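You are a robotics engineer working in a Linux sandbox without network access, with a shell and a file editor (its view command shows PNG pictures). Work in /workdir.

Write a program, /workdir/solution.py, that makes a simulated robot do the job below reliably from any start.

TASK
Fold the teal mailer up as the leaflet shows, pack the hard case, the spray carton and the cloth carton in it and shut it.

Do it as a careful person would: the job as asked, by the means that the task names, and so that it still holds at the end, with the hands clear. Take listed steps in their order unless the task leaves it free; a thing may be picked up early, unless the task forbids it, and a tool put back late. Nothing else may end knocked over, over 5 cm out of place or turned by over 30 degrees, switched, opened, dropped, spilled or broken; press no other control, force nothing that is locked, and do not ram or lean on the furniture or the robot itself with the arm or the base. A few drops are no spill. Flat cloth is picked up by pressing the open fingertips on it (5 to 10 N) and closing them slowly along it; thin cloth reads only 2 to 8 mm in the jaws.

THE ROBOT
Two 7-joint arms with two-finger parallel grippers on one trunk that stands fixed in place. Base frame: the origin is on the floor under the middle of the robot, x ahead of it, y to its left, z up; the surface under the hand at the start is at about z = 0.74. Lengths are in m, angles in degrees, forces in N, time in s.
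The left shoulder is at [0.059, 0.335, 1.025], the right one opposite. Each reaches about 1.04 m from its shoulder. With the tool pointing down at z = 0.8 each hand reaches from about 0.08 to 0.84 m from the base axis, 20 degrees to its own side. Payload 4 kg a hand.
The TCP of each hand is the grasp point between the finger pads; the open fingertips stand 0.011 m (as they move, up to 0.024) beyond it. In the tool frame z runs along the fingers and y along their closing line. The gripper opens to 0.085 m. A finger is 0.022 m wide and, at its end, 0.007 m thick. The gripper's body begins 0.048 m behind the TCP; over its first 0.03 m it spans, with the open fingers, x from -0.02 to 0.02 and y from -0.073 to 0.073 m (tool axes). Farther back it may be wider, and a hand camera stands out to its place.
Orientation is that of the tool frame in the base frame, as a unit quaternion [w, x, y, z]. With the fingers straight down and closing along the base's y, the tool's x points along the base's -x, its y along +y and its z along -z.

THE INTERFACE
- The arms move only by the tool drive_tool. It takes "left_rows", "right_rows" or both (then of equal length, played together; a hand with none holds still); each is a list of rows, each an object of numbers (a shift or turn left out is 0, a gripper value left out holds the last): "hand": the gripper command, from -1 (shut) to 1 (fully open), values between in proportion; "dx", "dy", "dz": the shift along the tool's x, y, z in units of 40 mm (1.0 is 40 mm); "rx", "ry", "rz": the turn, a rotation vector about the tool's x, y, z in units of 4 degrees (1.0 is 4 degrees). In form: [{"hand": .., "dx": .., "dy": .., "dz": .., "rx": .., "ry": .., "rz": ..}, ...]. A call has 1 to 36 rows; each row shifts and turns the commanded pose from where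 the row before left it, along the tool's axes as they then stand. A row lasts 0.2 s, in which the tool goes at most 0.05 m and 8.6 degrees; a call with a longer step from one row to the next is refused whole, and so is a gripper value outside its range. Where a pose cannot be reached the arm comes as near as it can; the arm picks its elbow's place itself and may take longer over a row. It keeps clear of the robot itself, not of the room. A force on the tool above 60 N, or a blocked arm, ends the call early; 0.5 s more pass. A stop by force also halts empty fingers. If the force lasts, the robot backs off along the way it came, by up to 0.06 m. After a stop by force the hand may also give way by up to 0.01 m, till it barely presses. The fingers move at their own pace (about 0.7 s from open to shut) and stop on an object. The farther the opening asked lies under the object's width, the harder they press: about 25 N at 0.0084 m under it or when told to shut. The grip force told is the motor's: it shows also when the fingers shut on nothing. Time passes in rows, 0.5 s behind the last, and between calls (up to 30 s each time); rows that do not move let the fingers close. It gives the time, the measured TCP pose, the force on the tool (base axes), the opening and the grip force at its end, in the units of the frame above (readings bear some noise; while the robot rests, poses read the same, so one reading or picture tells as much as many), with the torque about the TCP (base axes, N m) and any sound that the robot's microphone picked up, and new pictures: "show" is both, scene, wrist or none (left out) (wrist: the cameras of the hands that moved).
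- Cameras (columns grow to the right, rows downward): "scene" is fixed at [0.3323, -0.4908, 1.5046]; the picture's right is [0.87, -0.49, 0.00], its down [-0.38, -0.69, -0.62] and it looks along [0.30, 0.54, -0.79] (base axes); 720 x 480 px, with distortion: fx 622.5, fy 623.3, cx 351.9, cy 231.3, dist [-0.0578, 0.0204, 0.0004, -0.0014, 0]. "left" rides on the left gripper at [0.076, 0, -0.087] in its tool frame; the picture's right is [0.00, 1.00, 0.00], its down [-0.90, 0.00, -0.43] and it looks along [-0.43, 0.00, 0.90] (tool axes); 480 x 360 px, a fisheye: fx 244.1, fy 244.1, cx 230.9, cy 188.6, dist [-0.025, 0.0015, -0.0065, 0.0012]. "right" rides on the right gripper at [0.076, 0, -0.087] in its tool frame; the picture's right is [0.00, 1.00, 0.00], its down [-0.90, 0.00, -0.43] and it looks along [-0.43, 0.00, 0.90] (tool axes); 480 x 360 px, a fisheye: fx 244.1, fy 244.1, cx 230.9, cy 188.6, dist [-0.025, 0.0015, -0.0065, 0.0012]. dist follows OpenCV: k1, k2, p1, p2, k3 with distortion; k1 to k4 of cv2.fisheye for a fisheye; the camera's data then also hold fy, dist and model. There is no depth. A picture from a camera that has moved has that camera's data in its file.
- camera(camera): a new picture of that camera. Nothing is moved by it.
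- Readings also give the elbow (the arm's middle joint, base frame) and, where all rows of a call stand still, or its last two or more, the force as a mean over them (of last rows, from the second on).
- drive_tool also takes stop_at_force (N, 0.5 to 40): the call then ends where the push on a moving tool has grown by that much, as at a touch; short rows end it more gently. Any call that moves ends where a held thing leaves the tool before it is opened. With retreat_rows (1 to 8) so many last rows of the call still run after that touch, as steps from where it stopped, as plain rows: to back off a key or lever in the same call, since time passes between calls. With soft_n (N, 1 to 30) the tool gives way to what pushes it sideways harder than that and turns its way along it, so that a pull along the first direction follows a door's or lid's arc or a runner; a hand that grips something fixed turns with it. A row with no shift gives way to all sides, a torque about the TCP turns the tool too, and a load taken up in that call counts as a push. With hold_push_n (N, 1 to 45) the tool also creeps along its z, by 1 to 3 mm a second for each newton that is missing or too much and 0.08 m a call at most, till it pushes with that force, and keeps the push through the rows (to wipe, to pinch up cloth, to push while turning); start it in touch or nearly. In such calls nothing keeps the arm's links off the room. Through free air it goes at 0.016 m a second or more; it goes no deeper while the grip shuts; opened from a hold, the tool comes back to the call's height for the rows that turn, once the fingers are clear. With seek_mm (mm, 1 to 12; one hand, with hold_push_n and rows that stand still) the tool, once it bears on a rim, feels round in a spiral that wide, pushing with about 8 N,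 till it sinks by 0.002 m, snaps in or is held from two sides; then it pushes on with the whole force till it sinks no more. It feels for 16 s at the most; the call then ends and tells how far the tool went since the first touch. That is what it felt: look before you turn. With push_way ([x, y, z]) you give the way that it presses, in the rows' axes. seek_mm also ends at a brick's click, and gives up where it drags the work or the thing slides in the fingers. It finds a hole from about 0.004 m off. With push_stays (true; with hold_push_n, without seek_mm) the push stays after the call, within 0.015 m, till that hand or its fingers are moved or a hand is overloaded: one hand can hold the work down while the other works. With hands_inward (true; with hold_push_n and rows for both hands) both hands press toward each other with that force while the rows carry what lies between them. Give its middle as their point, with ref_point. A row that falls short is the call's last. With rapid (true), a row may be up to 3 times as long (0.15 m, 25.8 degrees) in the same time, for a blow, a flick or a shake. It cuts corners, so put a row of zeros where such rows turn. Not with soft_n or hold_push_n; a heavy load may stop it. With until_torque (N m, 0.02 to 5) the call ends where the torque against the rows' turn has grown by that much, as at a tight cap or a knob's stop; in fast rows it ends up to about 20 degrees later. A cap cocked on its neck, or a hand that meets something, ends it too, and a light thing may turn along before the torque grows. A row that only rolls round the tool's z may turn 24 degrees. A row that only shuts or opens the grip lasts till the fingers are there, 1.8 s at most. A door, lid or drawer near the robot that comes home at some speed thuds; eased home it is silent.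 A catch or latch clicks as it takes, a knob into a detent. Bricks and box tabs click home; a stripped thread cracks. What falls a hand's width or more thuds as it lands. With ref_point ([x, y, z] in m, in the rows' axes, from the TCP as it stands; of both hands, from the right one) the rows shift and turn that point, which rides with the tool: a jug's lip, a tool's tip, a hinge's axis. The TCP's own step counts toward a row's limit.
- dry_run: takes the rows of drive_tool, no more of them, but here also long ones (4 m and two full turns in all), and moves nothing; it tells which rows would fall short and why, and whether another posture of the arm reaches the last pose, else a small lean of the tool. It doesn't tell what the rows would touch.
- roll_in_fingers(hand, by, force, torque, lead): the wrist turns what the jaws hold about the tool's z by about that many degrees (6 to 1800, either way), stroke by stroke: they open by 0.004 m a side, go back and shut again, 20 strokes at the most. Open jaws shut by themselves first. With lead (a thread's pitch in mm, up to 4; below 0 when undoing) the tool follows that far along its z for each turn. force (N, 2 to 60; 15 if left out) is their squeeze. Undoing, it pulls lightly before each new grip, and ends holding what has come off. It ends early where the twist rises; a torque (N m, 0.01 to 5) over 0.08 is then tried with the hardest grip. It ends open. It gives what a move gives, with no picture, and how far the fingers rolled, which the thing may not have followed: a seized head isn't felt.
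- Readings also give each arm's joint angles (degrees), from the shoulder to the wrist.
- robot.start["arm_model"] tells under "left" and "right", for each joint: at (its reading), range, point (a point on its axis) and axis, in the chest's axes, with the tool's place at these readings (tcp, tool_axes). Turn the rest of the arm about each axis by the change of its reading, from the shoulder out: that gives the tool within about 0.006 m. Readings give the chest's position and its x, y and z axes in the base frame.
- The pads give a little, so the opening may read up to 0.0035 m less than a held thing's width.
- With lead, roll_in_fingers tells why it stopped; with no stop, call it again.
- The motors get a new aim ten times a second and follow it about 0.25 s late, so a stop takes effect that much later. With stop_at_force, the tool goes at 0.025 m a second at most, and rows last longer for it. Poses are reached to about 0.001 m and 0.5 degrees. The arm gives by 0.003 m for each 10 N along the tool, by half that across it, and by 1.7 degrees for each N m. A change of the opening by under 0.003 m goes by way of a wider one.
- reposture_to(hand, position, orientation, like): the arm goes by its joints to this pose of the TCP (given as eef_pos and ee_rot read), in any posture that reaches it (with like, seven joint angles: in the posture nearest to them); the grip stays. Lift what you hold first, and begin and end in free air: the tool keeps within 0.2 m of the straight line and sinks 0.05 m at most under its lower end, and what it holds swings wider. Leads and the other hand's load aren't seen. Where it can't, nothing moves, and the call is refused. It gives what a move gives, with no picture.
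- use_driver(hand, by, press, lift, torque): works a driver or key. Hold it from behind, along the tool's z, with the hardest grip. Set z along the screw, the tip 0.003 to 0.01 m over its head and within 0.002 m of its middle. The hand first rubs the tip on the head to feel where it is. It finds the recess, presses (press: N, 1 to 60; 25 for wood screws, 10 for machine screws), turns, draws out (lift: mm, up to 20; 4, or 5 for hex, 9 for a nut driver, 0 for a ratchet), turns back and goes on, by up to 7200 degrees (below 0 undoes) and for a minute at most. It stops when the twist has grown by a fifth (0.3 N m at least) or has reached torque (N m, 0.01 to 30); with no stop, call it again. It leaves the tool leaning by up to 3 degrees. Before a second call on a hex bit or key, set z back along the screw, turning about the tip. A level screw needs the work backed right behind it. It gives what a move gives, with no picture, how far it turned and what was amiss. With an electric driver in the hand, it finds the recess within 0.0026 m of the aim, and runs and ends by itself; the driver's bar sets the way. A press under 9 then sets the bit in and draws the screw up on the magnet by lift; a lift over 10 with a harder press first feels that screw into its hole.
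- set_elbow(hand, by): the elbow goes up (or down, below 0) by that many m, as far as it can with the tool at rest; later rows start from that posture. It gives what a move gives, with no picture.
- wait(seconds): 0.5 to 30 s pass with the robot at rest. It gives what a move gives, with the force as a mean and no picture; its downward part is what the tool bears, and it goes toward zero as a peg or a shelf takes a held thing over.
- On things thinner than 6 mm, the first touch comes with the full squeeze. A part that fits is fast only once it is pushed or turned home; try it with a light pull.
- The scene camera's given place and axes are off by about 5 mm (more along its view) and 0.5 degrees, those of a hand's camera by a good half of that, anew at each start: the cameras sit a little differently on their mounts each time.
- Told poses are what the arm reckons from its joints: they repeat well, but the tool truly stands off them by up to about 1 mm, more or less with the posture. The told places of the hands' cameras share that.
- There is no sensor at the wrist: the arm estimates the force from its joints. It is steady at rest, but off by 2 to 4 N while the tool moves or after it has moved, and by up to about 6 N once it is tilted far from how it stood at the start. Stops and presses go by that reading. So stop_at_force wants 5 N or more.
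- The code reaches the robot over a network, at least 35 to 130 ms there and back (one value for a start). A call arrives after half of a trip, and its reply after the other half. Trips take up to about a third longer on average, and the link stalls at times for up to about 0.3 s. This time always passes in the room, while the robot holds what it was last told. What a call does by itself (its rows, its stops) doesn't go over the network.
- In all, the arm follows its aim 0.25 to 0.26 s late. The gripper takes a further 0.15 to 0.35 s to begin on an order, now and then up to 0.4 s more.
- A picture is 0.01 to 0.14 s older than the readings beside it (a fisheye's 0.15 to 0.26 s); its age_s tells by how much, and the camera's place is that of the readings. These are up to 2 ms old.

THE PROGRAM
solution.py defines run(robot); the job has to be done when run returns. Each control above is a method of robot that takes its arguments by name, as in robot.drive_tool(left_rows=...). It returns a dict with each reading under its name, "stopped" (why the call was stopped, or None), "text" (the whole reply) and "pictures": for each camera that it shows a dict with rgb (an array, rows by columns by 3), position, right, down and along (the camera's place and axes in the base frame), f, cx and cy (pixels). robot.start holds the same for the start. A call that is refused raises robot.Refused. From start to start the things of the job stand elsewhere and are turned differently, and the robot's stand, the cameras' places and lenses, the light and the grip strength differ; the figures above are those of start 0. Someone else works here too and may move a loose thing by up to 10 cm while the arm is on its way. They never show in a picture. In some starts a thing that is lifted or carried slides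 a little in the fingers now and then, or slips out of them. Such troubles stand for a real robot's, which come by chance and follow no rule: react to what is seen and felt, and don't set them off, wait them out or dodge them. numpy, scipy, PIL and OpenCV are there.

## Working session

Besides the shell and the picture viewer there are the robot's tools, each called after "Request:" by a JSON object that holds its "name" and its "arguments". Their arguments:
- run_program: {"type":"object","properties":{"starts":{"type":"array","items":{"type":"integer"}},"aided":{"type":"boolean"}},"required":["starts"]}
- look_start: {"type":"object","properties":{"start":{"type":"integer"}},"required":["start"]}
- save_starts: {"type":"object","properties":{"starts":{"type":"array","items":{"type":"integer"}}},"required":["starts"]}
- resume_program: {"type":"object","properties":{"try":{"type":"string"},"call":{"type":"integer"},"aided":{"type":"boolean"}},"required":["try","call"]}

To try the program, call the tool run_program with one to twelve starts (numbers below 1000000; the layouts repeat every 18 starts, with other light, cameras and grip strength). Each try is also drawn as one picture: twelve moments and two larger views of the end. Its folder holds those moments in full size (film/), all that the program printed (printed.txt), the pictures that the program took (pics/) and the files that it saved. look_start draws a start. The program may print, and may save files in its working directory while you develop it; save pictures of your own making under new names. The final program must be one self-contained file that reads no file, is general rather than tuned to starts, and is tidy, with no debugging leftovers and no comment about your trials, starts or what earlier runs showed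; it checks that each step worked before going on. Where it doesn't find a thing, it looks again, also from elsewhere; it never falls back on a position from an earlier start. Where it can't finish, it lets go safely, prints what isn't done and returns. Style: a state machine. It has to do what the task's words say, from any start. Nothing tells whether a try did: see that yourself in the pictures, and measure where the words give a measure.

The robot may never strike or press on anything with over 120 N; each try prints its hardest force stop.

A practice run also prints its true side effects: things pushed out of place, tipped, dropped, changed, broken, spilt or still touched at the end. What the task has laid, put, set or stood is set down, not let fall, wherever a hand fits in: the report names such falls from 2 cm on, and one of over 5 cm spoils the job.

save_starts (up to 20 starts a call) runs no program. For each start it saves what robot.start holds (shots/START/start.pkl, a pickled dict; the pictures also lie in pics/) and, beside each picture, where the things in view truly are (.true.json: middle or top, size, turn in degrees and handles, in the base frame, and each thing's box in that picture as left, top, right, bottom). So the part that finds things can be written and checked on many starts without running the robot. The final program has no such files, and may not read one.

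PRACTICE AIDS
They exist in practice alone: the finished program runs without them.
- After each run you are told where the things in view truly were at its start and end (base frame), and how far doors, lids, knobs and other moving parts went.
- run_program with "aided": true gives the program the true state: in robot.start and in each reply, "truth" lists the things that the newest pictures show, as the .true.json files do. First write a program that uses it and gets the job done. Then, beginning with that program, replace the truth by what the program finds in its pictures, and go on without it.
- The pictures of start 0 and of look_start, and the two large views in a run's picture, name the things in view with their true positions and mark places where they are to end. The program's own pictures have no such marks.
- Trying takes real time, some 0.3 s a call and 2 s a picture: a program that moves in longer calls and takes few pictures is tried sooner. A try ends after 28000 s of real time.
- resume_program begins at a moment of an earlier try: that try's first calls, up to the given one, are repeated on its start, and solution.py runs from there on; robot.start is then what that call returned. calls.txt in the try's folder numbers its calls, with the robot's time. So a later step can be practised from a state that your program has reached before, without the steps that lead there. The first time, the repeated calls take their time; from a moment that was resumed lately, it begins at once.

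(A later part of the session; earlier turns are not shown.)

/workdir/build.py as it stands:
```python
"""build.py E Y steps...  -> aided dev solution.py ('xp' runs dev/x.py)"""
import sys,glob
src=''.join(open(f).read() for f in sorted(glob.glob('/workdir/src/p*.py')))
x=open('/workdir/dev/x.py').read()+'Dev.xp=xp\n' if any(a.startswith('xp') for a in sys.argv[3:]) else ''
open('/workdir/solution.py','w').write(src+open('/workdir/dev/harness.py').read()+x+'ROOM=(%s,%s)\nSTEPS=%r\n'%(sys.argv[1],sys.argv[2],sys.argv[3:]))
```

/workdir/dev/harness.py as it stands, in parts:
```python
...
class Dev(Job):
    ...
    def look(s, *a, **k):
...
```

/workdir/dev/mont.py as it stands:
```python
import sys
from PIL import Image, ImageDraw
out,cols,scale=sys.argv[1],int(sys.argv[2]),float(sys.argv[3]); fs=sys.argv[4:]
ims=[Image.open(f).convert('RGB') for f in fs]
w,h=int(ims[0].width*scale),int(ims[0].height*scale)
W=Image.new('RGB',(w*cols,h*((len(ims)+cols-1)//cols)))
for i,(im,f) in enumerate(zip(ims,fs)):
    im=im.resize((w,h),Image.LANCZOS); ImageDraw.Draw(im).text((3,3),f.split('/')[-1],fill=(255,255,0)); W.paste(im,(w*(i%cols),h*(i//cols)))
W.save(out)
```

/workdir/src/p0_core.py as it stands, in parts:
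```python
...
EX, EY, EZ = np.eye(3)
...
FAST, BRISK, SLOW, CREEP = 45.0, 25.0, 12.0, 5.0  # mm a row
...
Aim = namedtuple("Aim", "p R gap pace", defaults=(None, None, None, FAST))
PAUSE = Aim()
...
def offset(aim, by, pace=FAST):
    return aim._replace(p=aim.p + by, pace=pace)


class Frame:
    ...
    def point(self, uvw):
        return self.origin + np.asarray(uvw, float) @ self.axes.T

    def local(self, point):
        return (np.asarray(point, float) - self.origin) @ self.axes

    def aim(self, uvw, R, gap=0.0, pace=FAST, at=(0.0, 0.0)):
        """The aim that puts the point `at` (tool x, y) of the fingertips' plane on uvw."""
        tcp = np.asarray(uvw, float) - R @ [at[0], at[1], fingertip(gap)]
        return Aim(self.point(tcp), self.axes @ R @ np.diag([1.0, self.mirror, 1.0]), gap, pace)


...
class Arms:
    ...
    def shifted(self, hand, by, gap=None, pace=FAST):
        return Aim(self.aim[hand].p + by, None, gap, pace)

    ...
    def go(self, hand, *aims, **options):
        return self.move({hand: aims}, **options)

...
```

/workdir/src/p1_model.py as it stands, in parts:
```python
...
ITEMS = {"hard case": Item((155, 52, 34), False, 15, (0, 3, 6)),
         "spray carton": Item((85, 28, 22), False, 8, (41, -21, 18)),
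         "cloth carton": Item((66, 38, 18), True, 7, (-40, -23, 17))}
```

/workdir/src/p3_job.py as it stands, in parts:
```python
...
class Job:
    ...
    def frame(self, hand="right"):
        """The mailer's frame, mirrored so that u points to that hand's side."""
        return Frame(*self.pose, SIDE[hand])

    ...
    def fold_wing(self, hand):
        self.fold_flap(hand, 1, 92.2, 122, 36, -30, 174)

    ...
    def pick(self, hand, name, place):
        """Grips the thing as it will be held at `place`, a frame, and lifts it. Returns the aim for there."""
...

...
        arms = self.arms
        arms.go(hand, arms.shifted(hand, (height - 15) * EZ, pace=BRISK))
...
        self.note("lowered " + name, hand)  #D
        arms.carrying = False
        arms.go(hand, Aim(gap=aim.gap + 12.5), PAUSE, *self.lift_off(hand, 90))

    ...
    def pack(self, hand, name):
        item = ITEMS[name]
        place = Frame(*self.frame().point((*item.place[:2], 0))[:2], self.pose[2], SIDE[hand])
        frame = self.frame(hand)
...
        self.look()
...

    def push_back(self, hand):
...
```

View /workdir/pics/m.png

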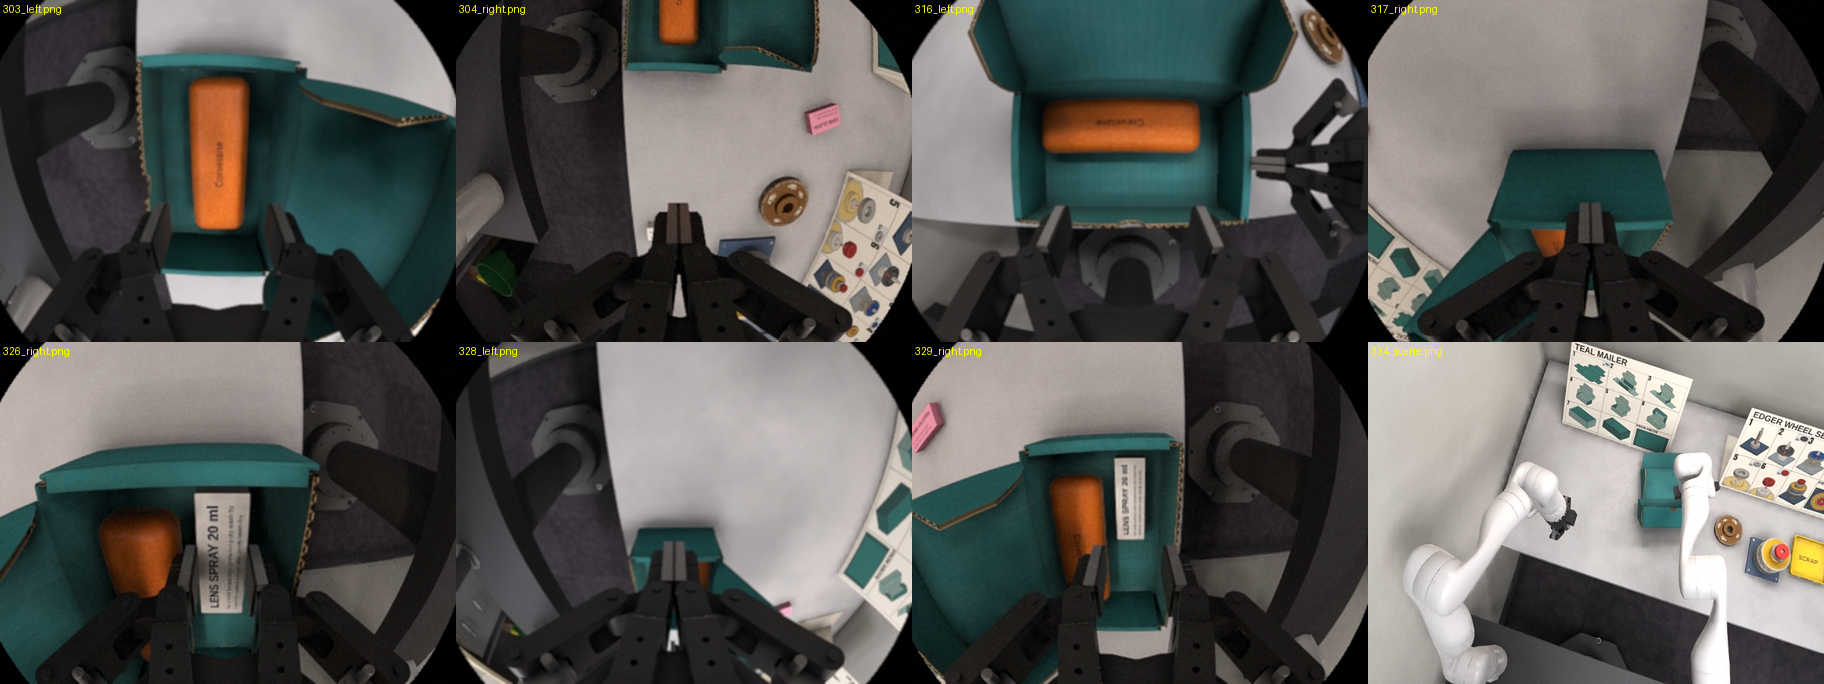

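```bash
cd /workdir && python3 - <<'EOF'
p='src/p3_job.py'; s=open(p).read()
s=s.replace('''    def put(self, hand, name, aim, height):
        arms = self.arms
        arms.go(hand, arms.shifted(hand, (height - 15) * EZ, pace=BRISK))
        arms.go(hand, aim._replace(p=np.r_[aim.p[:2], arms.aim[hand].p[2]], pace=BRISK), PAUSE, aim, PAUSE)
''','''    def put(self, hand, name, aim, height, *via):
        arms = self.arms
        arms.go(hand, arms.shifted(hand, (height - 15) * EZ, pace=BRISK))
        route = [aim._replace(p=np.r_[p[:2], arms.aim[hand].p[2]], pace=BRISK) for p in (*via, aim.p)]
        arms.go(hand, *route, PAUSE, aim, PAUSE)
''')
s=s.replace("Aim(gap=aim.gap + 14), PAUSE","Aim(gap=aim.gap + 12.5), PAUSE")
s=s.replace('''        self.put(hand, name, offset(self.pick(hand, name, place), item.place[2] * EZ, SLOW), 85)
        self.look()
''','''        frame = self.frame(hand)
        there = offset(self.pick(hand, name, place), item.place[2] * EZ, SLOW)
        u, v, _ = frame.local(self.arms.aim[hand].p)
        via = [frame.point((220, v, 0))] * int(u < 220) + [frame.point((220, item.place[1], 0))]
        self.put(hand, name, there, 85, *via)
        self.look()
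        self.arms.go(hand, Aim(frame.point((230, item.place[1], 190))))
''')
open(p,'w').write(s)
p='src/p1_model.py'; s=open(p).read()
s=s.replace("(41, -22, 16)","(41, -21, 18)")
open(p,'w').write(s)
EOF
python3 build.py 400 40 look 'arms.go("right",Aim(j.frame().point((230,-22,190))))' 'pack("right",CLOTH)' 'steady("left")' shut 'unsteady("left")' look
```

```text
(no output)
```

Request:
{"name": "resume_program", "arguments": {"try": "046_start6", "call": 281, "aided": true}}

```text
start 6: the program ran to its end; ended at 692 s after 33 calls; force stops 0; side effects: none; picture: runs/047_start6/film.png
truly, at the start (base frame, m): teal mailer middle [0.55, -0.012, 0.741], turned -74.0 degrees; hard case middle [0.498, 0.383, 0.757], turned 43.0 degrees; teal mailer inside top [0.554, -0.01, 0.743], turned -74.0 degrees; spray carton middle [0.504, -0.275, 0.751], turned 76.0 degrees; cloth carton middle [0.727, -0.183, 0.749], turned -158.0 degrees; teal mailer left inner wall middle [0.492, 0.184, 0.741], turned to 0.0 degrees (shut 90.0, open 0.0); teal mailer left wall top middle [0.502, 0.151, 0.741], turned to 0.0 degrees (shut 90.0, open 0.0); teal mailer left back ear middle [0.598, 0.133, 0.741], turned to 0.0 degrees (shut 90.0, open 0.0); teal mailer left outer wall middle [0.512, 0.118, 0.741], turned to -0.0 degrees (shut 90.0, open 0.0); teal mailer left lid wing middle [0.685, 0.148, 0.741], turned to 0.0 degrees (shut 90.0, open 0.0); teal mailer right front ear middle [0.502, -0.156, 0.741], turned to -0.0 degrees (shut 90.0, open 0.0); teal mailer right wall top middle [0.598, -0.175, 0.741], turned to 0.0 degrees (shut 90.0, open 0.0); teal mailer right outer wall middle [0.588, -0.141, 0.741], turned to -0.0 degrees (shut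 90.0, open 0.0); teal mailer right inner wall middle [0.608, -0.207, 0.741], turned to 0.0 degrees (shut 90.0, open 0.0); teal mailer front wall middle [0.466, -0.036, 0.741], turned to 0.0 degrees (shut 90.0, open 0.0); teal mailer left front ear middle [0.431, 0.084, 0.741], turned to -0.0 degrees (shut 90.0, open 0.0)
truly, at the end (base frame, m): teal mailer middle [0.447, -0.026, 0.741], turned -99.0 degrees; spray carton middle [0.416, -0.062, 0.754], turned -99.0 degrees; cloth carton middle [0.432, 0.018, 0.752], turned -100.0 degrees; teal mailer tuck flap middle [0.402, -0.019, 0.878], turned to 63.3 degrees (shut 90.0, open 0.0); teal mailer lid middle [0.465, -0.029, 0.845], turned to 41.0 degrees (shut 90.0, open 0.0); teal mailer right lid wing middle [0.433, -0.113, 0.83], turned to 98.9 degrees (shut 90.0, open 0.0); teal mailer left lid wing middle [0.462, 0.06, 0.83], turned to 100.4 degrees (shut 90.0, open 0.0); teal mailer front wall middle [0.387, -0.016, 0.773], turned to 83.2 degrees (shut 90.0, open 0.0); teal mailer right wall top middle [0.431, -0.125, 0.805], turned to 82.6 degrees (shut 90.0, open 0.0); teal mailer left wall top middle [0.463, 0.073, 0.805], turned to 81.5 degrees (shut 90.0, open 0.0); teal mailer right front ear middle [0.396, -0.119, 0.774], turned to 89.9 degrees (shut 90.0, open 0.0); teal mailer right inner wall middle [0.431, -0.121, 0.774], turned to 96.7 degrees (shut 90.0, open 0.0); teal mailer back wall middle [0.502, -0.035, 0.773], turned to 91.2 degrees (shut 90.0, open 0.0); teal mailer right outer wall middle [0.43, -0.128, 0.773], turned to 89.6 degrees (shut 90.0, open 0.0); teal mailer left inner wall middle [0.462, 0.069, 0.775], turned to 97.8 degrees (shut 90.0, open 0.0); teal mailer left outer wall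 middle [0.463, 0.076, 0.773], turned to 89.6 degrees (shut 90.0, open 0.0)
truly, parts that move: teal mailer left inner wall turns from 90 (shut) to 0 (open) degrees: 0 at the start, 0 to 97.9 on the way, 97.8 at the end; teal mailer left wall top turns from 90 (shut) to 0 (open) degrees: 0 at the start, 0 to 81.5 on the way, 81.5 at the end; teal mailer left back ear turns from 90 (shut) to 0 (open) degrees: 0 at the start, 0 to 89.6 on the way, 89.6 at the end; teal mailer left outer wall turns from 90 (shut) to 0 (open) degrees: -0 at the start, -0 to 90 on the way, 89.6 at the end; teal mailer left lid wing turns from 90 (shut) to 0 (open) degrees: 0 at the start, 0 to 115.4 on the way, 100.4 at the end; teal mailer right front ear turns from 90 (shut) to 0 (open) degrees: -0 at the start, -0 to 89.9 on the way, 89.9 at the end; teal mailer right wall top turns from 90 (shut) to 0 (open) degrees: 0 at the start, 0 to 82.9 on the way, 82.6 at the end; teal mailer right outer wall turns from 90 (shut) to 0 (open) degrees: -0 at the start, -0 to 90.3 on the way, 89.6 at the end
look t629 M [481,-24,741] -91 0 BW84 FW83 LLW100 LWT81 L-27 RFE89 RIW96 RLW99 ROW90 RWT83 TF62 ha[-11, 30, 20]0/0 sp[40, -24, 14]1/0
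gripped cloth carton t637 R e[0,0,-1] F[0,1,1] g64.9  
lowered cloth carton t648 R e[0,0,0] F[-2,1,1] g64.9 LBE90 LFE89 LIW98 LOW90 
look t650  ha[-11, 30, 20]0/0 sp[40, -24, 14]1/0 cl[-41, -23, 12]-1/0
lid 20 t665 L e[-1,0,5] F[-1,-2,13] g0.0 BW91 L23 
lid 42 t667 L e[-1,0,5] F[-2,-2,13] g0.0 L39 
curled t670 L e[-1,0,5] F[-2,-2,12] g0.0 R e[-1,-2,1] F[-3,-1,4] g41.6 M [480,-25,741] -92 0 L47 TF109 
entered t673 L e[-1,0,5] F[-1,-2,12] g0.0 R e[-1,-1,1] F[-4,0,2] g46.0 L65 
down t677 L e[-1,0,-1] F[1,0,1] g0.0 R e[-3,9,12] F[-2,9,22] g81.9 M [448,-26,741] -99 0 L66 TF99 
free t690 L41 TF63 
look t692  ha[-8, 28, 20]0/0 sp[40, -25, 14]0/0 cl[-41, -22, 12]-1/0
```

```bash
cd /workdir && tail -22 runs/047_start6/calls.txt | tr '\n' ';'; python3 dev/mont.py pics/m.png 4 1.0 $(ls runs/047_start6/pics/*.png | tail -7 | head -4)
```

```text
293 650.5 s camera;294 650.6 s camera;295 653.4 s drive_tool;296 654.5 s drive_tool;297 657.1 s drive_tool;298 660.2 s drive_tool;299 665.4 s drive_tool;300 665.5 s camera;301 667.0 s drive_tool;302 667.1 s camera;303 670.1 s drive_tool;304 670.2 s camera;305 673.4 s drive_tool;306 673.5 s camera;307 677.3 s drive_tool;308 677.5 s camera;309 688.1 s wait;310 689.7 s drive_tool;311 689.8 s camera;312 692.0 s drive_tool;313 692.1 s camera;314 692.2 s camera;
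```

View /workdir/pics/m.png

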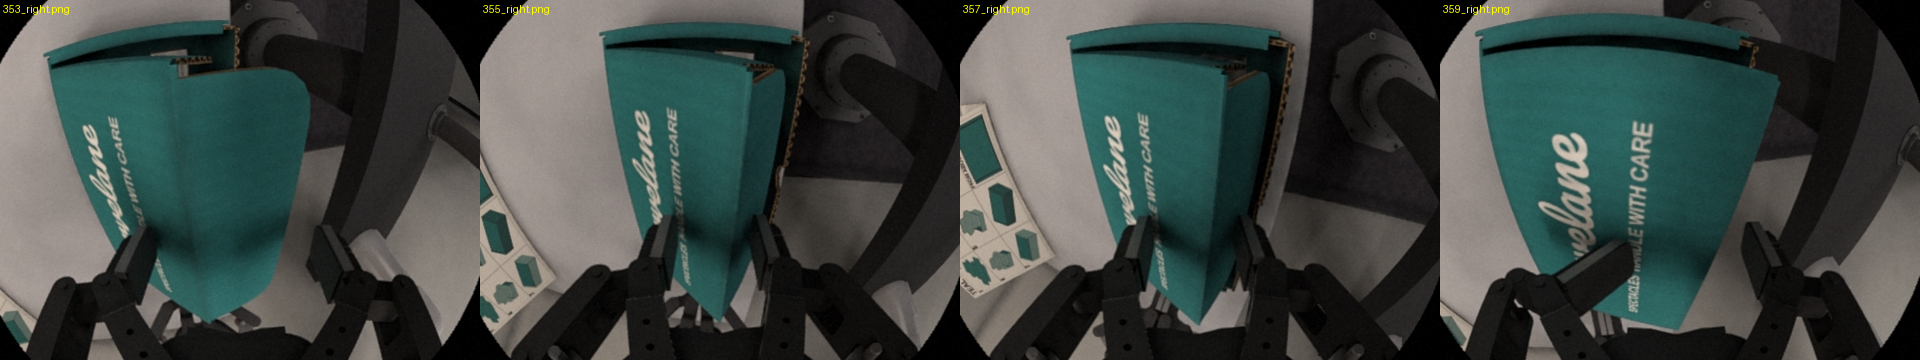

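```bash
cd /workdir && sed -i 's/122, 36, -30, 174)/122, 36, -30, 166)/' src/p3_job.py && sed -i 's/(41, -21, 18)/(37, -21, 18)/; s/(-40, -23, 17)/(-43, -23, 17)/' src/p1_model.py && grep "^[0-9]* 4\(49\|50\)\." runs/045_start6/calls.txt; python3 build.py 400 40 look 'holding("right",5)' 'fold_wing("left")' 'hand_over("left",475,0)' 'fold_wing("right")' crease_lid 'pack("left",CASE)' 'steady("right")' 'push_back("left")' 'unsteady("left")' 'unsteady("right")' 'pack("right",SPRAY)' 'pack("right",CLOTH)' 'steady("left")' shut 'unsteady("left")' look
```

```text
201 450.0 s drive_tool
202 450.1 s camera
```

Request:
{"name": "resume_program", "arguments": {"try": "045_start6", "call": 202, "aided": true}}

```text
start 6: the program ran to its end; ended at 697 s after 113 calls; force stops 0; side effects: none; picture: runs/048_start6/film.png
truly, at the start (base frame, m): teal mailer middle [0.55, -0.012, 0.741], turned -74.0 degrees; hard case middle [0.498, 0.383, 0.757], turned 43.0 degrees; teal mailer inside top [0.554, -0.01, 0.743], turned -74.0 degrees; spray carton middle [0.504, -0.275, 0.751], turned 76.0 degrees; cloth carton middle [0.727, -0.183, 0.749], turned -158.0 degrees; teal mailer left inner wall middle [0.492, 0.184, 0.741], turned to 0.0 degrees (shut 90.0, open 0.0); teal mailer left wall top middle [0.502, 0.151, 0.741], turned to 0.0 degrees (shut 90.0, open 0.0); teal mailer left back ear middle [0.598, 0.133, 0.741], turned to 0.0 degrees (shut 90.0, open 0.0); teal mailer left outer wall middle [0.512, 0.118, 0.741], turned to -0.0 degrees (shut 90.0, open 0.0); teal mailer left lid wing middle [0.685, 0.148, 0.741], turned to 0.0 degrees (shut 90.0, open 0.0); teal mailer right front ear middle [0.502, -0.156, 0.741], turned to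 -0.0 degrees (shut 90.0, open 0.0); teal mailer right wall top middle [0.598, -0.175, 0.741], turned to 0.0 degrees (shut 90.0, open 0.0); teal mailer right outer wall middle [0.588, -0.141, 0.741], turned to -0.0 degrees (shut 90.0, open 0.0); teal mailer right inner wall middle [0.608, -0.207, 0.741], turned to 0.0 degrees (shut 90.0, open 0.0); teal mailer front wall middle [0.466, -0.036, 0.741], turned to 0.0 degrees (shut 90.0, open 0.0); teal mailer left front ear middle [0.431, 0.084, 0.741], turned to -0.0 degrees (shut 90.0, open 0.0)
truly, at the end (base frame, m): teal mailer middle [0.516, -0.157, 0.796], turned -62.0 degrees; hard case middle [0.421, 0.011, 0.757], turned 51.0 degrees; teal mailer inside top [0.518, -0.156, 0.792], turned -62.0 degrees; cloth carton middle [0.456, -0.167, 0.749], turned -92.0 degrees; teal mailer front wall middle [0.529, -0.15, 0.862], turned to 83.1 degrees (shut 90.0, open 0.0); teal mailer left front ear middle [0.489, -0.058, 0.838], turned to 89.5 degrees (shut 90.0, open 0.0); teal mailer left wall top middle [0.488, -0.005, 0.808], turned to 42.8 degrees (shut 90.0, open 0.0); teal mailer right front ear middle [0.583, -0.235, 0.838], turned to 89.9 degrees (shut 90.0, open 0.0); teal mailer left outer wall middle [0.476, -0.037, 0.801], turned to 46.1 degrees (shut 90.0, open 0.0); teal mailer left inner wall middle [0.521, -0.007, 0.815], turned to 35.0 degrees (shut 90.0, open 0.0); teal mailer right inner wall middle [0.59, -0.227, 0.804], turned to 98.9 degrees (shut 90.0, open 0.0); teal mailer right outer wall middle [0.592, -0.234, 0.804], turned to 89.6 degrees (shut 90.0, open 0.0); teal mailer left back ear middle [0.501, -0.052, 0.773], turned to 90.4 degrees (shut 90.0, open 0.0); teal mailer back wall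 middle [0.555, -0.136, 0.75], turned to 91.2 degrees (shut 90.0, open 0.0); teal mailer left lid wing middle [0.587, -0.009, 0.772], turned to 79.2 degrees (shut 90.0, open 0.0); teal mailer lid middle [0.63, -0.096, 0.75], turned to -24.8 degrees (shut 90.0, open 0.0)
truly, parts that move: teal mailer left inner wall turns from 90 (shut) to 0 (open) degrees: 0 at the start, 0 to 82.1 on the way, 35 at the end; teal mailer left wall top turns from 90 (shut) to 0 (open) degrees: 0 at the start, 0 to 98.6 on the way, 42.8 at the end; teal mailer left back ear turns from 90 (shut) to 0 (open) degrees: 0 at the start, 0 to 92.1 on the way, 90.4 at the end; teal mailer left outer wall turns from 90 (shut) to 0 (open) degrees: -0 at the start, -0 to 90.4 on the way, 46.1 at the end; teal mailer left lid wing turns from 90 (shut) to 0 (open) degrees: 0 at the start, 0 to 135 on the way, 79.2 at the end; teal mailer right front ear turns from 90 (shut) to 0 (open) degrees: -0 at the start, -0 to 90.1 on the way, 89.9 at the end; teal mailer right wall top turns from 90 (shut) to 0 (open) degrees: 0 at the start, 0 to 86.2 on the way, 80.4 at the end; teal mailer right outer wall turns from 90 (shut) to 0 (open) degrees: -0 at the start, -0 to 90.4 on the way, 89.6 at the end
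look t446 M [510,-58,742] -90 0 BW90 FW88 LIW42 LWT54 RBE90 RFE90 RIW96 RLW8 ROW90 RWT84
repose left 117 True fold_flap
flap held t475 M [512,-58,746] -91 3 LBE90 LLW135 L-4 RIW98 RWT81 
flap free t479 M [511,-58,746] -90 3 BW83 LLW83 L-2 
look t496 M [476,-17,742] -90 0 LFE89 LLW79 LOW41
flap held t522 M [477,-16,742] -89 0 RLW154 
flap free t526 M [476,-16,742] -90 0 BW89 RLW92 
tuck pinched t540 L2 
tuck bent t545 BW83 FW90 L-60 TF123 
tuck free t549 BW87 L-30 TF66 
look t553 FW83
repose left 87 True pick
gripped hard case t563 L e[1,1,0] F[0,1,-1] g52.1  
lowered hard case t571 L e[2,3,18] F[-5,-5,31] g52.1 M [478,-208,741] -90 0 LFE96 LIW46 LOW31 
look t574 M [478,-210,741] -90 0 LFE90 LIW49 LOW36 LWT71
repose left 133 True push_back
pushed t598 R e[0,1,5] F[-1,-1,12] g0.0  
look t600 
gripped spray carton t612 R e[0,0,1] F[0,1,1] g27.9  
lowered spray carton t621 R e[0,-1,0] F[0,1,1] g27.9  
look t623  sp[36, -22, 14]0/0
gripped cloth carton t632 R e[0,0,0] F[0,2,0] g64.9  
lowered cloth carton t644 R e[1,-1,0] F[-1,2,1] g65.1 M [500,-150,796] -63 75 BW90 LIW42 LOW41 LWT52 L-23 
look t646  sp[31, 22, 19]0/75 cl[-5, -47, 9]-29/0
repose right 138 False shut
lid 20 t670 L e[0,6,17] F[-7,-3,29] g0.0 R e[1,-1,-1] F[1,1,1] g84.8 M [513,-157,797] -63 77 LIW38 LOW48 LWT46 
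lid 42 t672 L e[0,6,17] F[-6,-3,30] g0.0 R e[1,-1,0] F[0,0,2] g84.8  
curled t675 L e[0,6,17] F[-6,-1,29] g0.0 R e[1,-1,1] F[0,-1,5] g41.2 BW91 
entered t678 L e[3,1,17] F[-1,-6,29] g0.0 R e[-1,4,17] F[-4,-2,37] g44.1 M [512,-159,795] -63 75 FW91 
down t682 L e[3,5,17] F[-2,-2,28] g0.0 R e[1,4,12] F[3,-1,26] g85.3 M [517,-157,796] -61 76 FW83 LIW35 LOW50 LWT43 
free t694 L e[-1,5,17] F[-7,-4,28] g0.0 R e[2,-2,0] F[1,1,1] g84.8 M [517,-156,798] -61 77  
look t696 M [516,-157,796] -62 75 LOW46 sp[31, 23, 20]0/74 cl[-19, -58, 9]-30/0
```

```bash
cd /workdir && ls && wc -l src/*.py dev/*.py && cat src/p0_core.py
```

```text
build.py
dev
pics
runs
shots
solution.py
src
start0
tr.py
  283 src/p0_core.py
   50 src/p1_model.py
  418 src/p3_job.py
   87 dev/base0.py
    4 dev/dry.py
   25 dev/e1.py
   28 dev/e2.py
   26 dev/e3.py
   21 dev/e4.py
   77 dev/fake.py
   52 dev/harness.py
   11 dev/jl.py
   17 dev/kin.py
    9 dev/mont.py
   14 dev/ov.py
   16 dev/pinv.py
   26 dev/vis.py
   20 dev/x.py
 1184 total
"""Folds the teal mailer, packs the three things in it and shuts it.

Lengths are in mm and angles in degrees. The mailer's own frame has its origin on the table under the
middle of the floor panel: u runs to the right, v toward the lid and w up.
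"""
import re
from collections import namedtuple
from functools import partial

import cv2
import numpy as np
from scipy import ndimage
from scipy.spatial.transform import Rotation

HANDS = ("left", "right")
SIDE = {"left": -1, "right": 1}
OTHER = {"left": "right", "right": "left"}
EX, EY, EZ = np.eye(3)
TABLE = 740.0
FAST, BRISK, SLOW, CREEP = 45.0, 25.0, 12.0, 5.0  # mm a row


class Setback(Exception):
    """A step did not go as it should."""


# ---------------------------------------------------------------- geometry

def unit(v):
    v = np.asarray(v, float)
    return v / np.linalg.norm(v, axis=-1, keepdims=True)


def sin(a):
    return np.sin(np.radians(a))


def cos(a):
    return np.cos(np.radians(a))


def bearing(v):
    return float(np.degrees(np.arctan2(v[1], v[0])))


def wrap(a, period=360.0):
    return (a + period / 2) % period - period / 2


def turn(axis, angle):
    return Rotation.from_rotvec(unit(axis) * np.radians(angle)).as_matrix()


def span(a, b, step):
    """Values from a (left out) to b, at most a step apart."""
    return np.linspace(a, b, int(np.ceil(abs(b - a) / step - 1e-9)) + 1)[1:]


def attitude(camera, lean=0.0, toward=0.0):
    """Tool axes: fingers down, the camera at one bearing, then the wrist leant toward another."""
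    down = turn(EZ, camera) @ np.diag([1.0, -1.0, -1.0])
    return turn([-sin(toward), cos(toward), 0], lean) @ down


def fingertip(gap):
    """How far the fingertips stand beyond the TCP at this opening."""
    return np.sqrt(57.15 ** 2 - (gap / 2 - 5.5) ** 2) - 32.9


Aim = namedtuple("Aim", "p R gap pace", defaults=(None, None, None, FAST))
PAUSE = Aim()


def spin(R, to):
    return np.degrees(Rotation.from_matrix(R.T @ to).as_rotvec())


def between(aim, end, share):
    part = Rotation.from_rotvec(share * np.radians(spin(aim.R, end.R))).as_matrix()
    return end._replace(p=aim.p + share * (end.p - aim.p), R=aim.R @ part)


def offset(aim, by, pace=FAST):
    return aim._replace(p=aim.p + by, pace=pace)


class Frame:
    """A frame on the table; with mirror = -1 its u axis and all aims in it are mirrored."""

    def __init__(self, x, y, yaw, mirror=1):
        self.origin = np.array([x, y, TABLE])
        self.axes = turn(EZ, yaw) @ np.diag([mirror, 1.0, 1.0])
        self.mirror = mirror

    def point(self, uvw):
        return self.origin + np.asarray(uvw, float) @ self.axes.T

    def local(self, point):
        return (np.asarray(point, float) - self.origin) @ self.axes

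    def aim(self, uvw, R, gap=0.0, pace=FAST, at=(0.0, 0.0)):
        """The aim that puts the point `at` (tool x, y) of the fingertips' plane on uvw."""
        tcp = np.asarray(uvw, float) - R @ [at[0], at[1], fingertip(gap)]
        return Aim(self.point(tcp), self.axes @ R @ np.diag([1.0, self.mirror, 1.0]), gap, pace)


# ---------------------------------------------------------------- arms

LIMBS = (420.7, 314.4, 309.5)
JOINT_LIMITS = np.array([175, 126, 175, 145, 175, 117, 175])


def shoulder(hand):
    return np.array([60.0, -330.0 * SIDE[hand], 1025.0])


def skeleton(hand, joints):
    """Shoulder, elbow, wrist and TCP, the tool's axes and the joints' axes. Rolls count anticlockwise."""
    points, axes, link = [shoulder(hand)], [], np.eye(3)
    for i, (s, c) in enumerate(zip(sin(joints), cos(joints))):
        axes.append(link[:, 2 - i % 2])
        link = link @ ([[c, 0, s], [0, 1, 0], [-s, 0, c]] if i % 2 else [[c, -s, 0], [s, c, 0], [0, 0, 1]])
        if i % 2:
            points.append(points[-1] + LIMBS[i // 2] * link[:, 2])
    return np.array(points), link * [-1, -1, 1], np.array(axes)


def joints_for(hand, aim, swivel):
    """Joint angles that reach the aim, with the elbow swung from upright by swivel."""
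    reach = aim.p - LIMBS[2] * aim.R[:, 2] - shoulder(hand)
    length, along = np.linalg.norm(reach), unit(reach)
    c = np.clip((LIMBS[0] ** 2 + length ** 2 - LIMBS[1] ** 2) / (2 * LIMBS[0] * length), -1, 0.999)
    upper = along * c + np.sqrt(1 - c * c) * turn(along, swivel) @ unit(EZ - along * along[2])
    angles, link = [], np.eye(3)
    for limb in (upper, unit(reach - LIMBS[0] * upper), aim.R[:, 2]):
        limb = link.T @ limb
        angles += [bearing(limb), np.degrees(np.arccos(np.clip(limb[2], -1, 1)))]
        link = link @ turn(EZ, angles[-2]) @ turn(EY, angles[-1])
    return np.array(angles + [bearing(-link.T @ aim.R[:, 0])])


def strain(hand, joints, points, room):
    """High near a joint's limit, with the wrist straight, or with the elbow low, near the wall or the trunk."""
    x, y, z = points[1] * [1, -SIDE[hand], 1]
    return (8 * np.maximum(np.abs(joints) - JOINT_LIMITS + 15, 0)[[0, 2, 4, 5, 6]].sum()
            + 6 * max(0, 20 - np.hypot(joints[5], (abs(joints[4]) - 90) / 2)) + max(0, abs(joints[4]) - 100)
            + 0.1 * (1450 - z) + 0.4 * max(0, y - 350) + 2 * max(0, 130 - y)
            + 4 * max(0, 180 - np.hypot(x + 80, y)) + 20 * max(0, points[1, 1] + 100 - room))


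def awkwardness(hand, joints, aims, room, enough=np.inf):
    """The worst strain as the arm follows the aims from these joint angles."""
    worst = 0.0
    for aim in (aim for aim in aims if aim.R is not None):
        for _ in range(40):
            points, R, axes = skeleton(hand, joints)
            worst = max(worst, strain(hand, joints, points, room))
            if worst > enough:
                return worst
            error = np.r_[(aim.p - points[3]) / 1000, cv2.Rodrigues(aim.R @ R.T)[0].ravel()]
            size = max(np.linalg.norm(error[:3]) / 0.025, np.linalg.norm(error[3:]) / 0.1)
            if size < 0.3:
                break
            jacobian = np.c_[np.cross(axes, points[3] - points[[0, 0, 1, 1, 2, 2, 2]]) / 1000, axes].T
            step = jacobian.T @ np.linalg.solve(jacobian @ jacobian.T + 1e-5 * np.eye(6), error / max(1, size))
            joints = joints + np.degrees(step)
    return worst


def detour(hand, joints, goal, room):
    """The strain, and the tool's swing, on the way from one posture to another."""
    way = np.linspace(joints, goal, 9)
    points = np.array([skeleton(hand, q)[0] for q in way])
    swing = np.linalg.norm(points[:, 3] - np.linspace(points[0, 3], points[-1, 3], 9), axis=1).max()
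    return max(strain(hand, q, p, room) for q, p in zip(way[2:], points[2:])), 0.3 * max(0, swing - 100)


class Arms:
    """Turns lists of aims into rows and keeps track of the commanded poses."""

    def __init__(self, robot):
        self.robot = robot
        self.reply = robot.start
        self.heard = ""
        self.carrying = False
        self.wall = 500.0
        self.aim = {hand: self.measured(hand) for hand in HANDS}

    def measured(self, hand):
        w, *xyz = self.reply[hand + "_ee_rot"]
        return Aim(1000 * np.array(self.reply[hand + "_eef_pos"]), Rotation.from_quat([*xyz, w]).as_matrix(),
                   1000 * self.reply[hand + "_gripper_width"])

    def force(self, hand):
        return np.array(self.reply[hand + "_ft_force"], float)

    def shifted(self, hand, by, gap=None, pace=FAST):
        return Aim(self.aim[hand].p + by, None, gap, pace)

    def steps(self, paths):
        """Cuts the paths, whose aims are reached together, into one set of aims for each row."""
        steps, now = [], {hand: self.aim[hand] for hand in paths}
        for i in range(max(map(len, paths.values()))):
            ends = {hand: Aim(*(old if new is None else new for old, new in zip(now[hand], path[i])))
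                    if i < len(path) else now[hand] for hand, path in paths.items()}
            count = int(np.ceil(max(max(np.linalg.norm(end.p - now[hand].p) / end.pace, 1,
                                        np.linalg.norm(spin(now[hand].R, end.R)) / 8.4)
                                    for hand, end in ends.items()) - 1e-6))
            steps += [{hand: between(now[hand], end, (k + 1) / count) for hand, end in ends.items()}
                      for k in range(count)]
            now = ends
        return steps

    def rows(self, hand, aims):
        rows = []
        for last, aim in zip([self.aim[hand]] + aims, aims):
            values = np.r_[(aim.p - last.p) @ last.R / 40, spin(last.R, aim.R) / 4]
            rows.append(dict(zip(("dx", "dy", "dz", "rx", "ry", "rz"), values.round(7).tolist())))
            if aim.gap != last.gap:
                rows[-1]["hand"] = float(np.clip(aim.gap / 42.5 - 1, -1, 1))
        return rows

    def move(self, paths, **options):
        """Drives the hands through their aims. Returns False if an asked-for touch ended the move."""
        steps = self.steps(paths)
        while steps:
            batch = steps[:36]
            self.reply = self.robot.drive_tool(
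                **{hand + "_rows": self.rows(hand, [step[hand] for step in batch]) for hand in paths}, **options)
            self.heard += self.reply["text"]
            stop = self.reply["stopped"]
            if not stop:
                self.aim.update(batch[-1])
                steps = steps[36:]
                continue
            self.aim.update({hand: self.measured(hand) for hand in paths})
            if "left the tool" in stop and not self.carrying:
                # Springy card that gives way between the fingers reads like a thing that has left them.
                steps = steps[int(re.search(r"row (\d+)", stop).group(1)) - 1:]
                steps = self.steps({hand: [step[hand] for step in steps] for hand in paths})
            elif "stop_at_force" in options and "left the tool" not in stop:
                return False
            else:
                raise Setback(stop)
        for hand in paths:
            miss = np.linalg.norm(self.measured(hand).p - self.aim[hand].p)
            if miss > 5 + np.linalg.norm(self.force(hand)):
                self.aim[hand] = self.measured(hand)._replace(gap=self.aim[hand].gap)
                raise Setback("the %s hand fell short by %.0f mm" % (hand, miss))
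        return True

    def go(self, hand, *aims, **options):
        return self.move({hand: aims}, **options)

    def wait(self, seconds):
        self.reply = self.robot.wait(seconds=seconds)
        self.heard += self.reply["text"]

    def repose(self, hand, aim, *later):
        """Goes to the aim through free air. If the later aims want another posture, it changes to it high up."""
        def high(pose):
            return pose._replace(p=np.maximum(pose.p, [-np.inf, -np.inf, TABLE + 270]), pace=FAST)
        signs = np.array([SIDE[hand], 1, -SIDE[hand], 1, -SIDE[hand], 1, -SIDE[hand]])
        joints = signs * self.reply[hand + "_joint angles"]
        least, best = awkwardness(hand, joints, (aim, *later), self.wall, 5000) - 25, None
        for swivel in sorted(range(-64, 65, 8), key=abs) if least > 10 else ():
            posture = joints_for(hand, high(aim), swivel)
            cost, swing = detour(hand, joints, posture, self.wall)
            cost = swing + max(cost, awkwardness(hand, posture, (aim, *later), self.wall, least - swing))
            if cost < least:
                least, best = cost, posture
        self.log("repose", hand, round(least), best is not None)  #D
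        if best is not None:
            self.go(hand, high(self.aim[hand]))
            *xyz, w = Rotation.from_matrix(aim.R).as_quat().tolist()
            self.reply = self.robot.reposture_to(hand=hand, position=(high(aim).p / 1000).tolist(),
                                                 orientation=[w, *xyz], like=(signs * best).tolist())
            self.aim[hand] = high(aim)._replace(gap=self.aim[hand].gap)
        self.go(hand, aim)

    def log(self, *a):  #D
        import sys  #D
        if a[2] > 60: print(*a, sys._getframe(2).f_code.co_name)  #D
```

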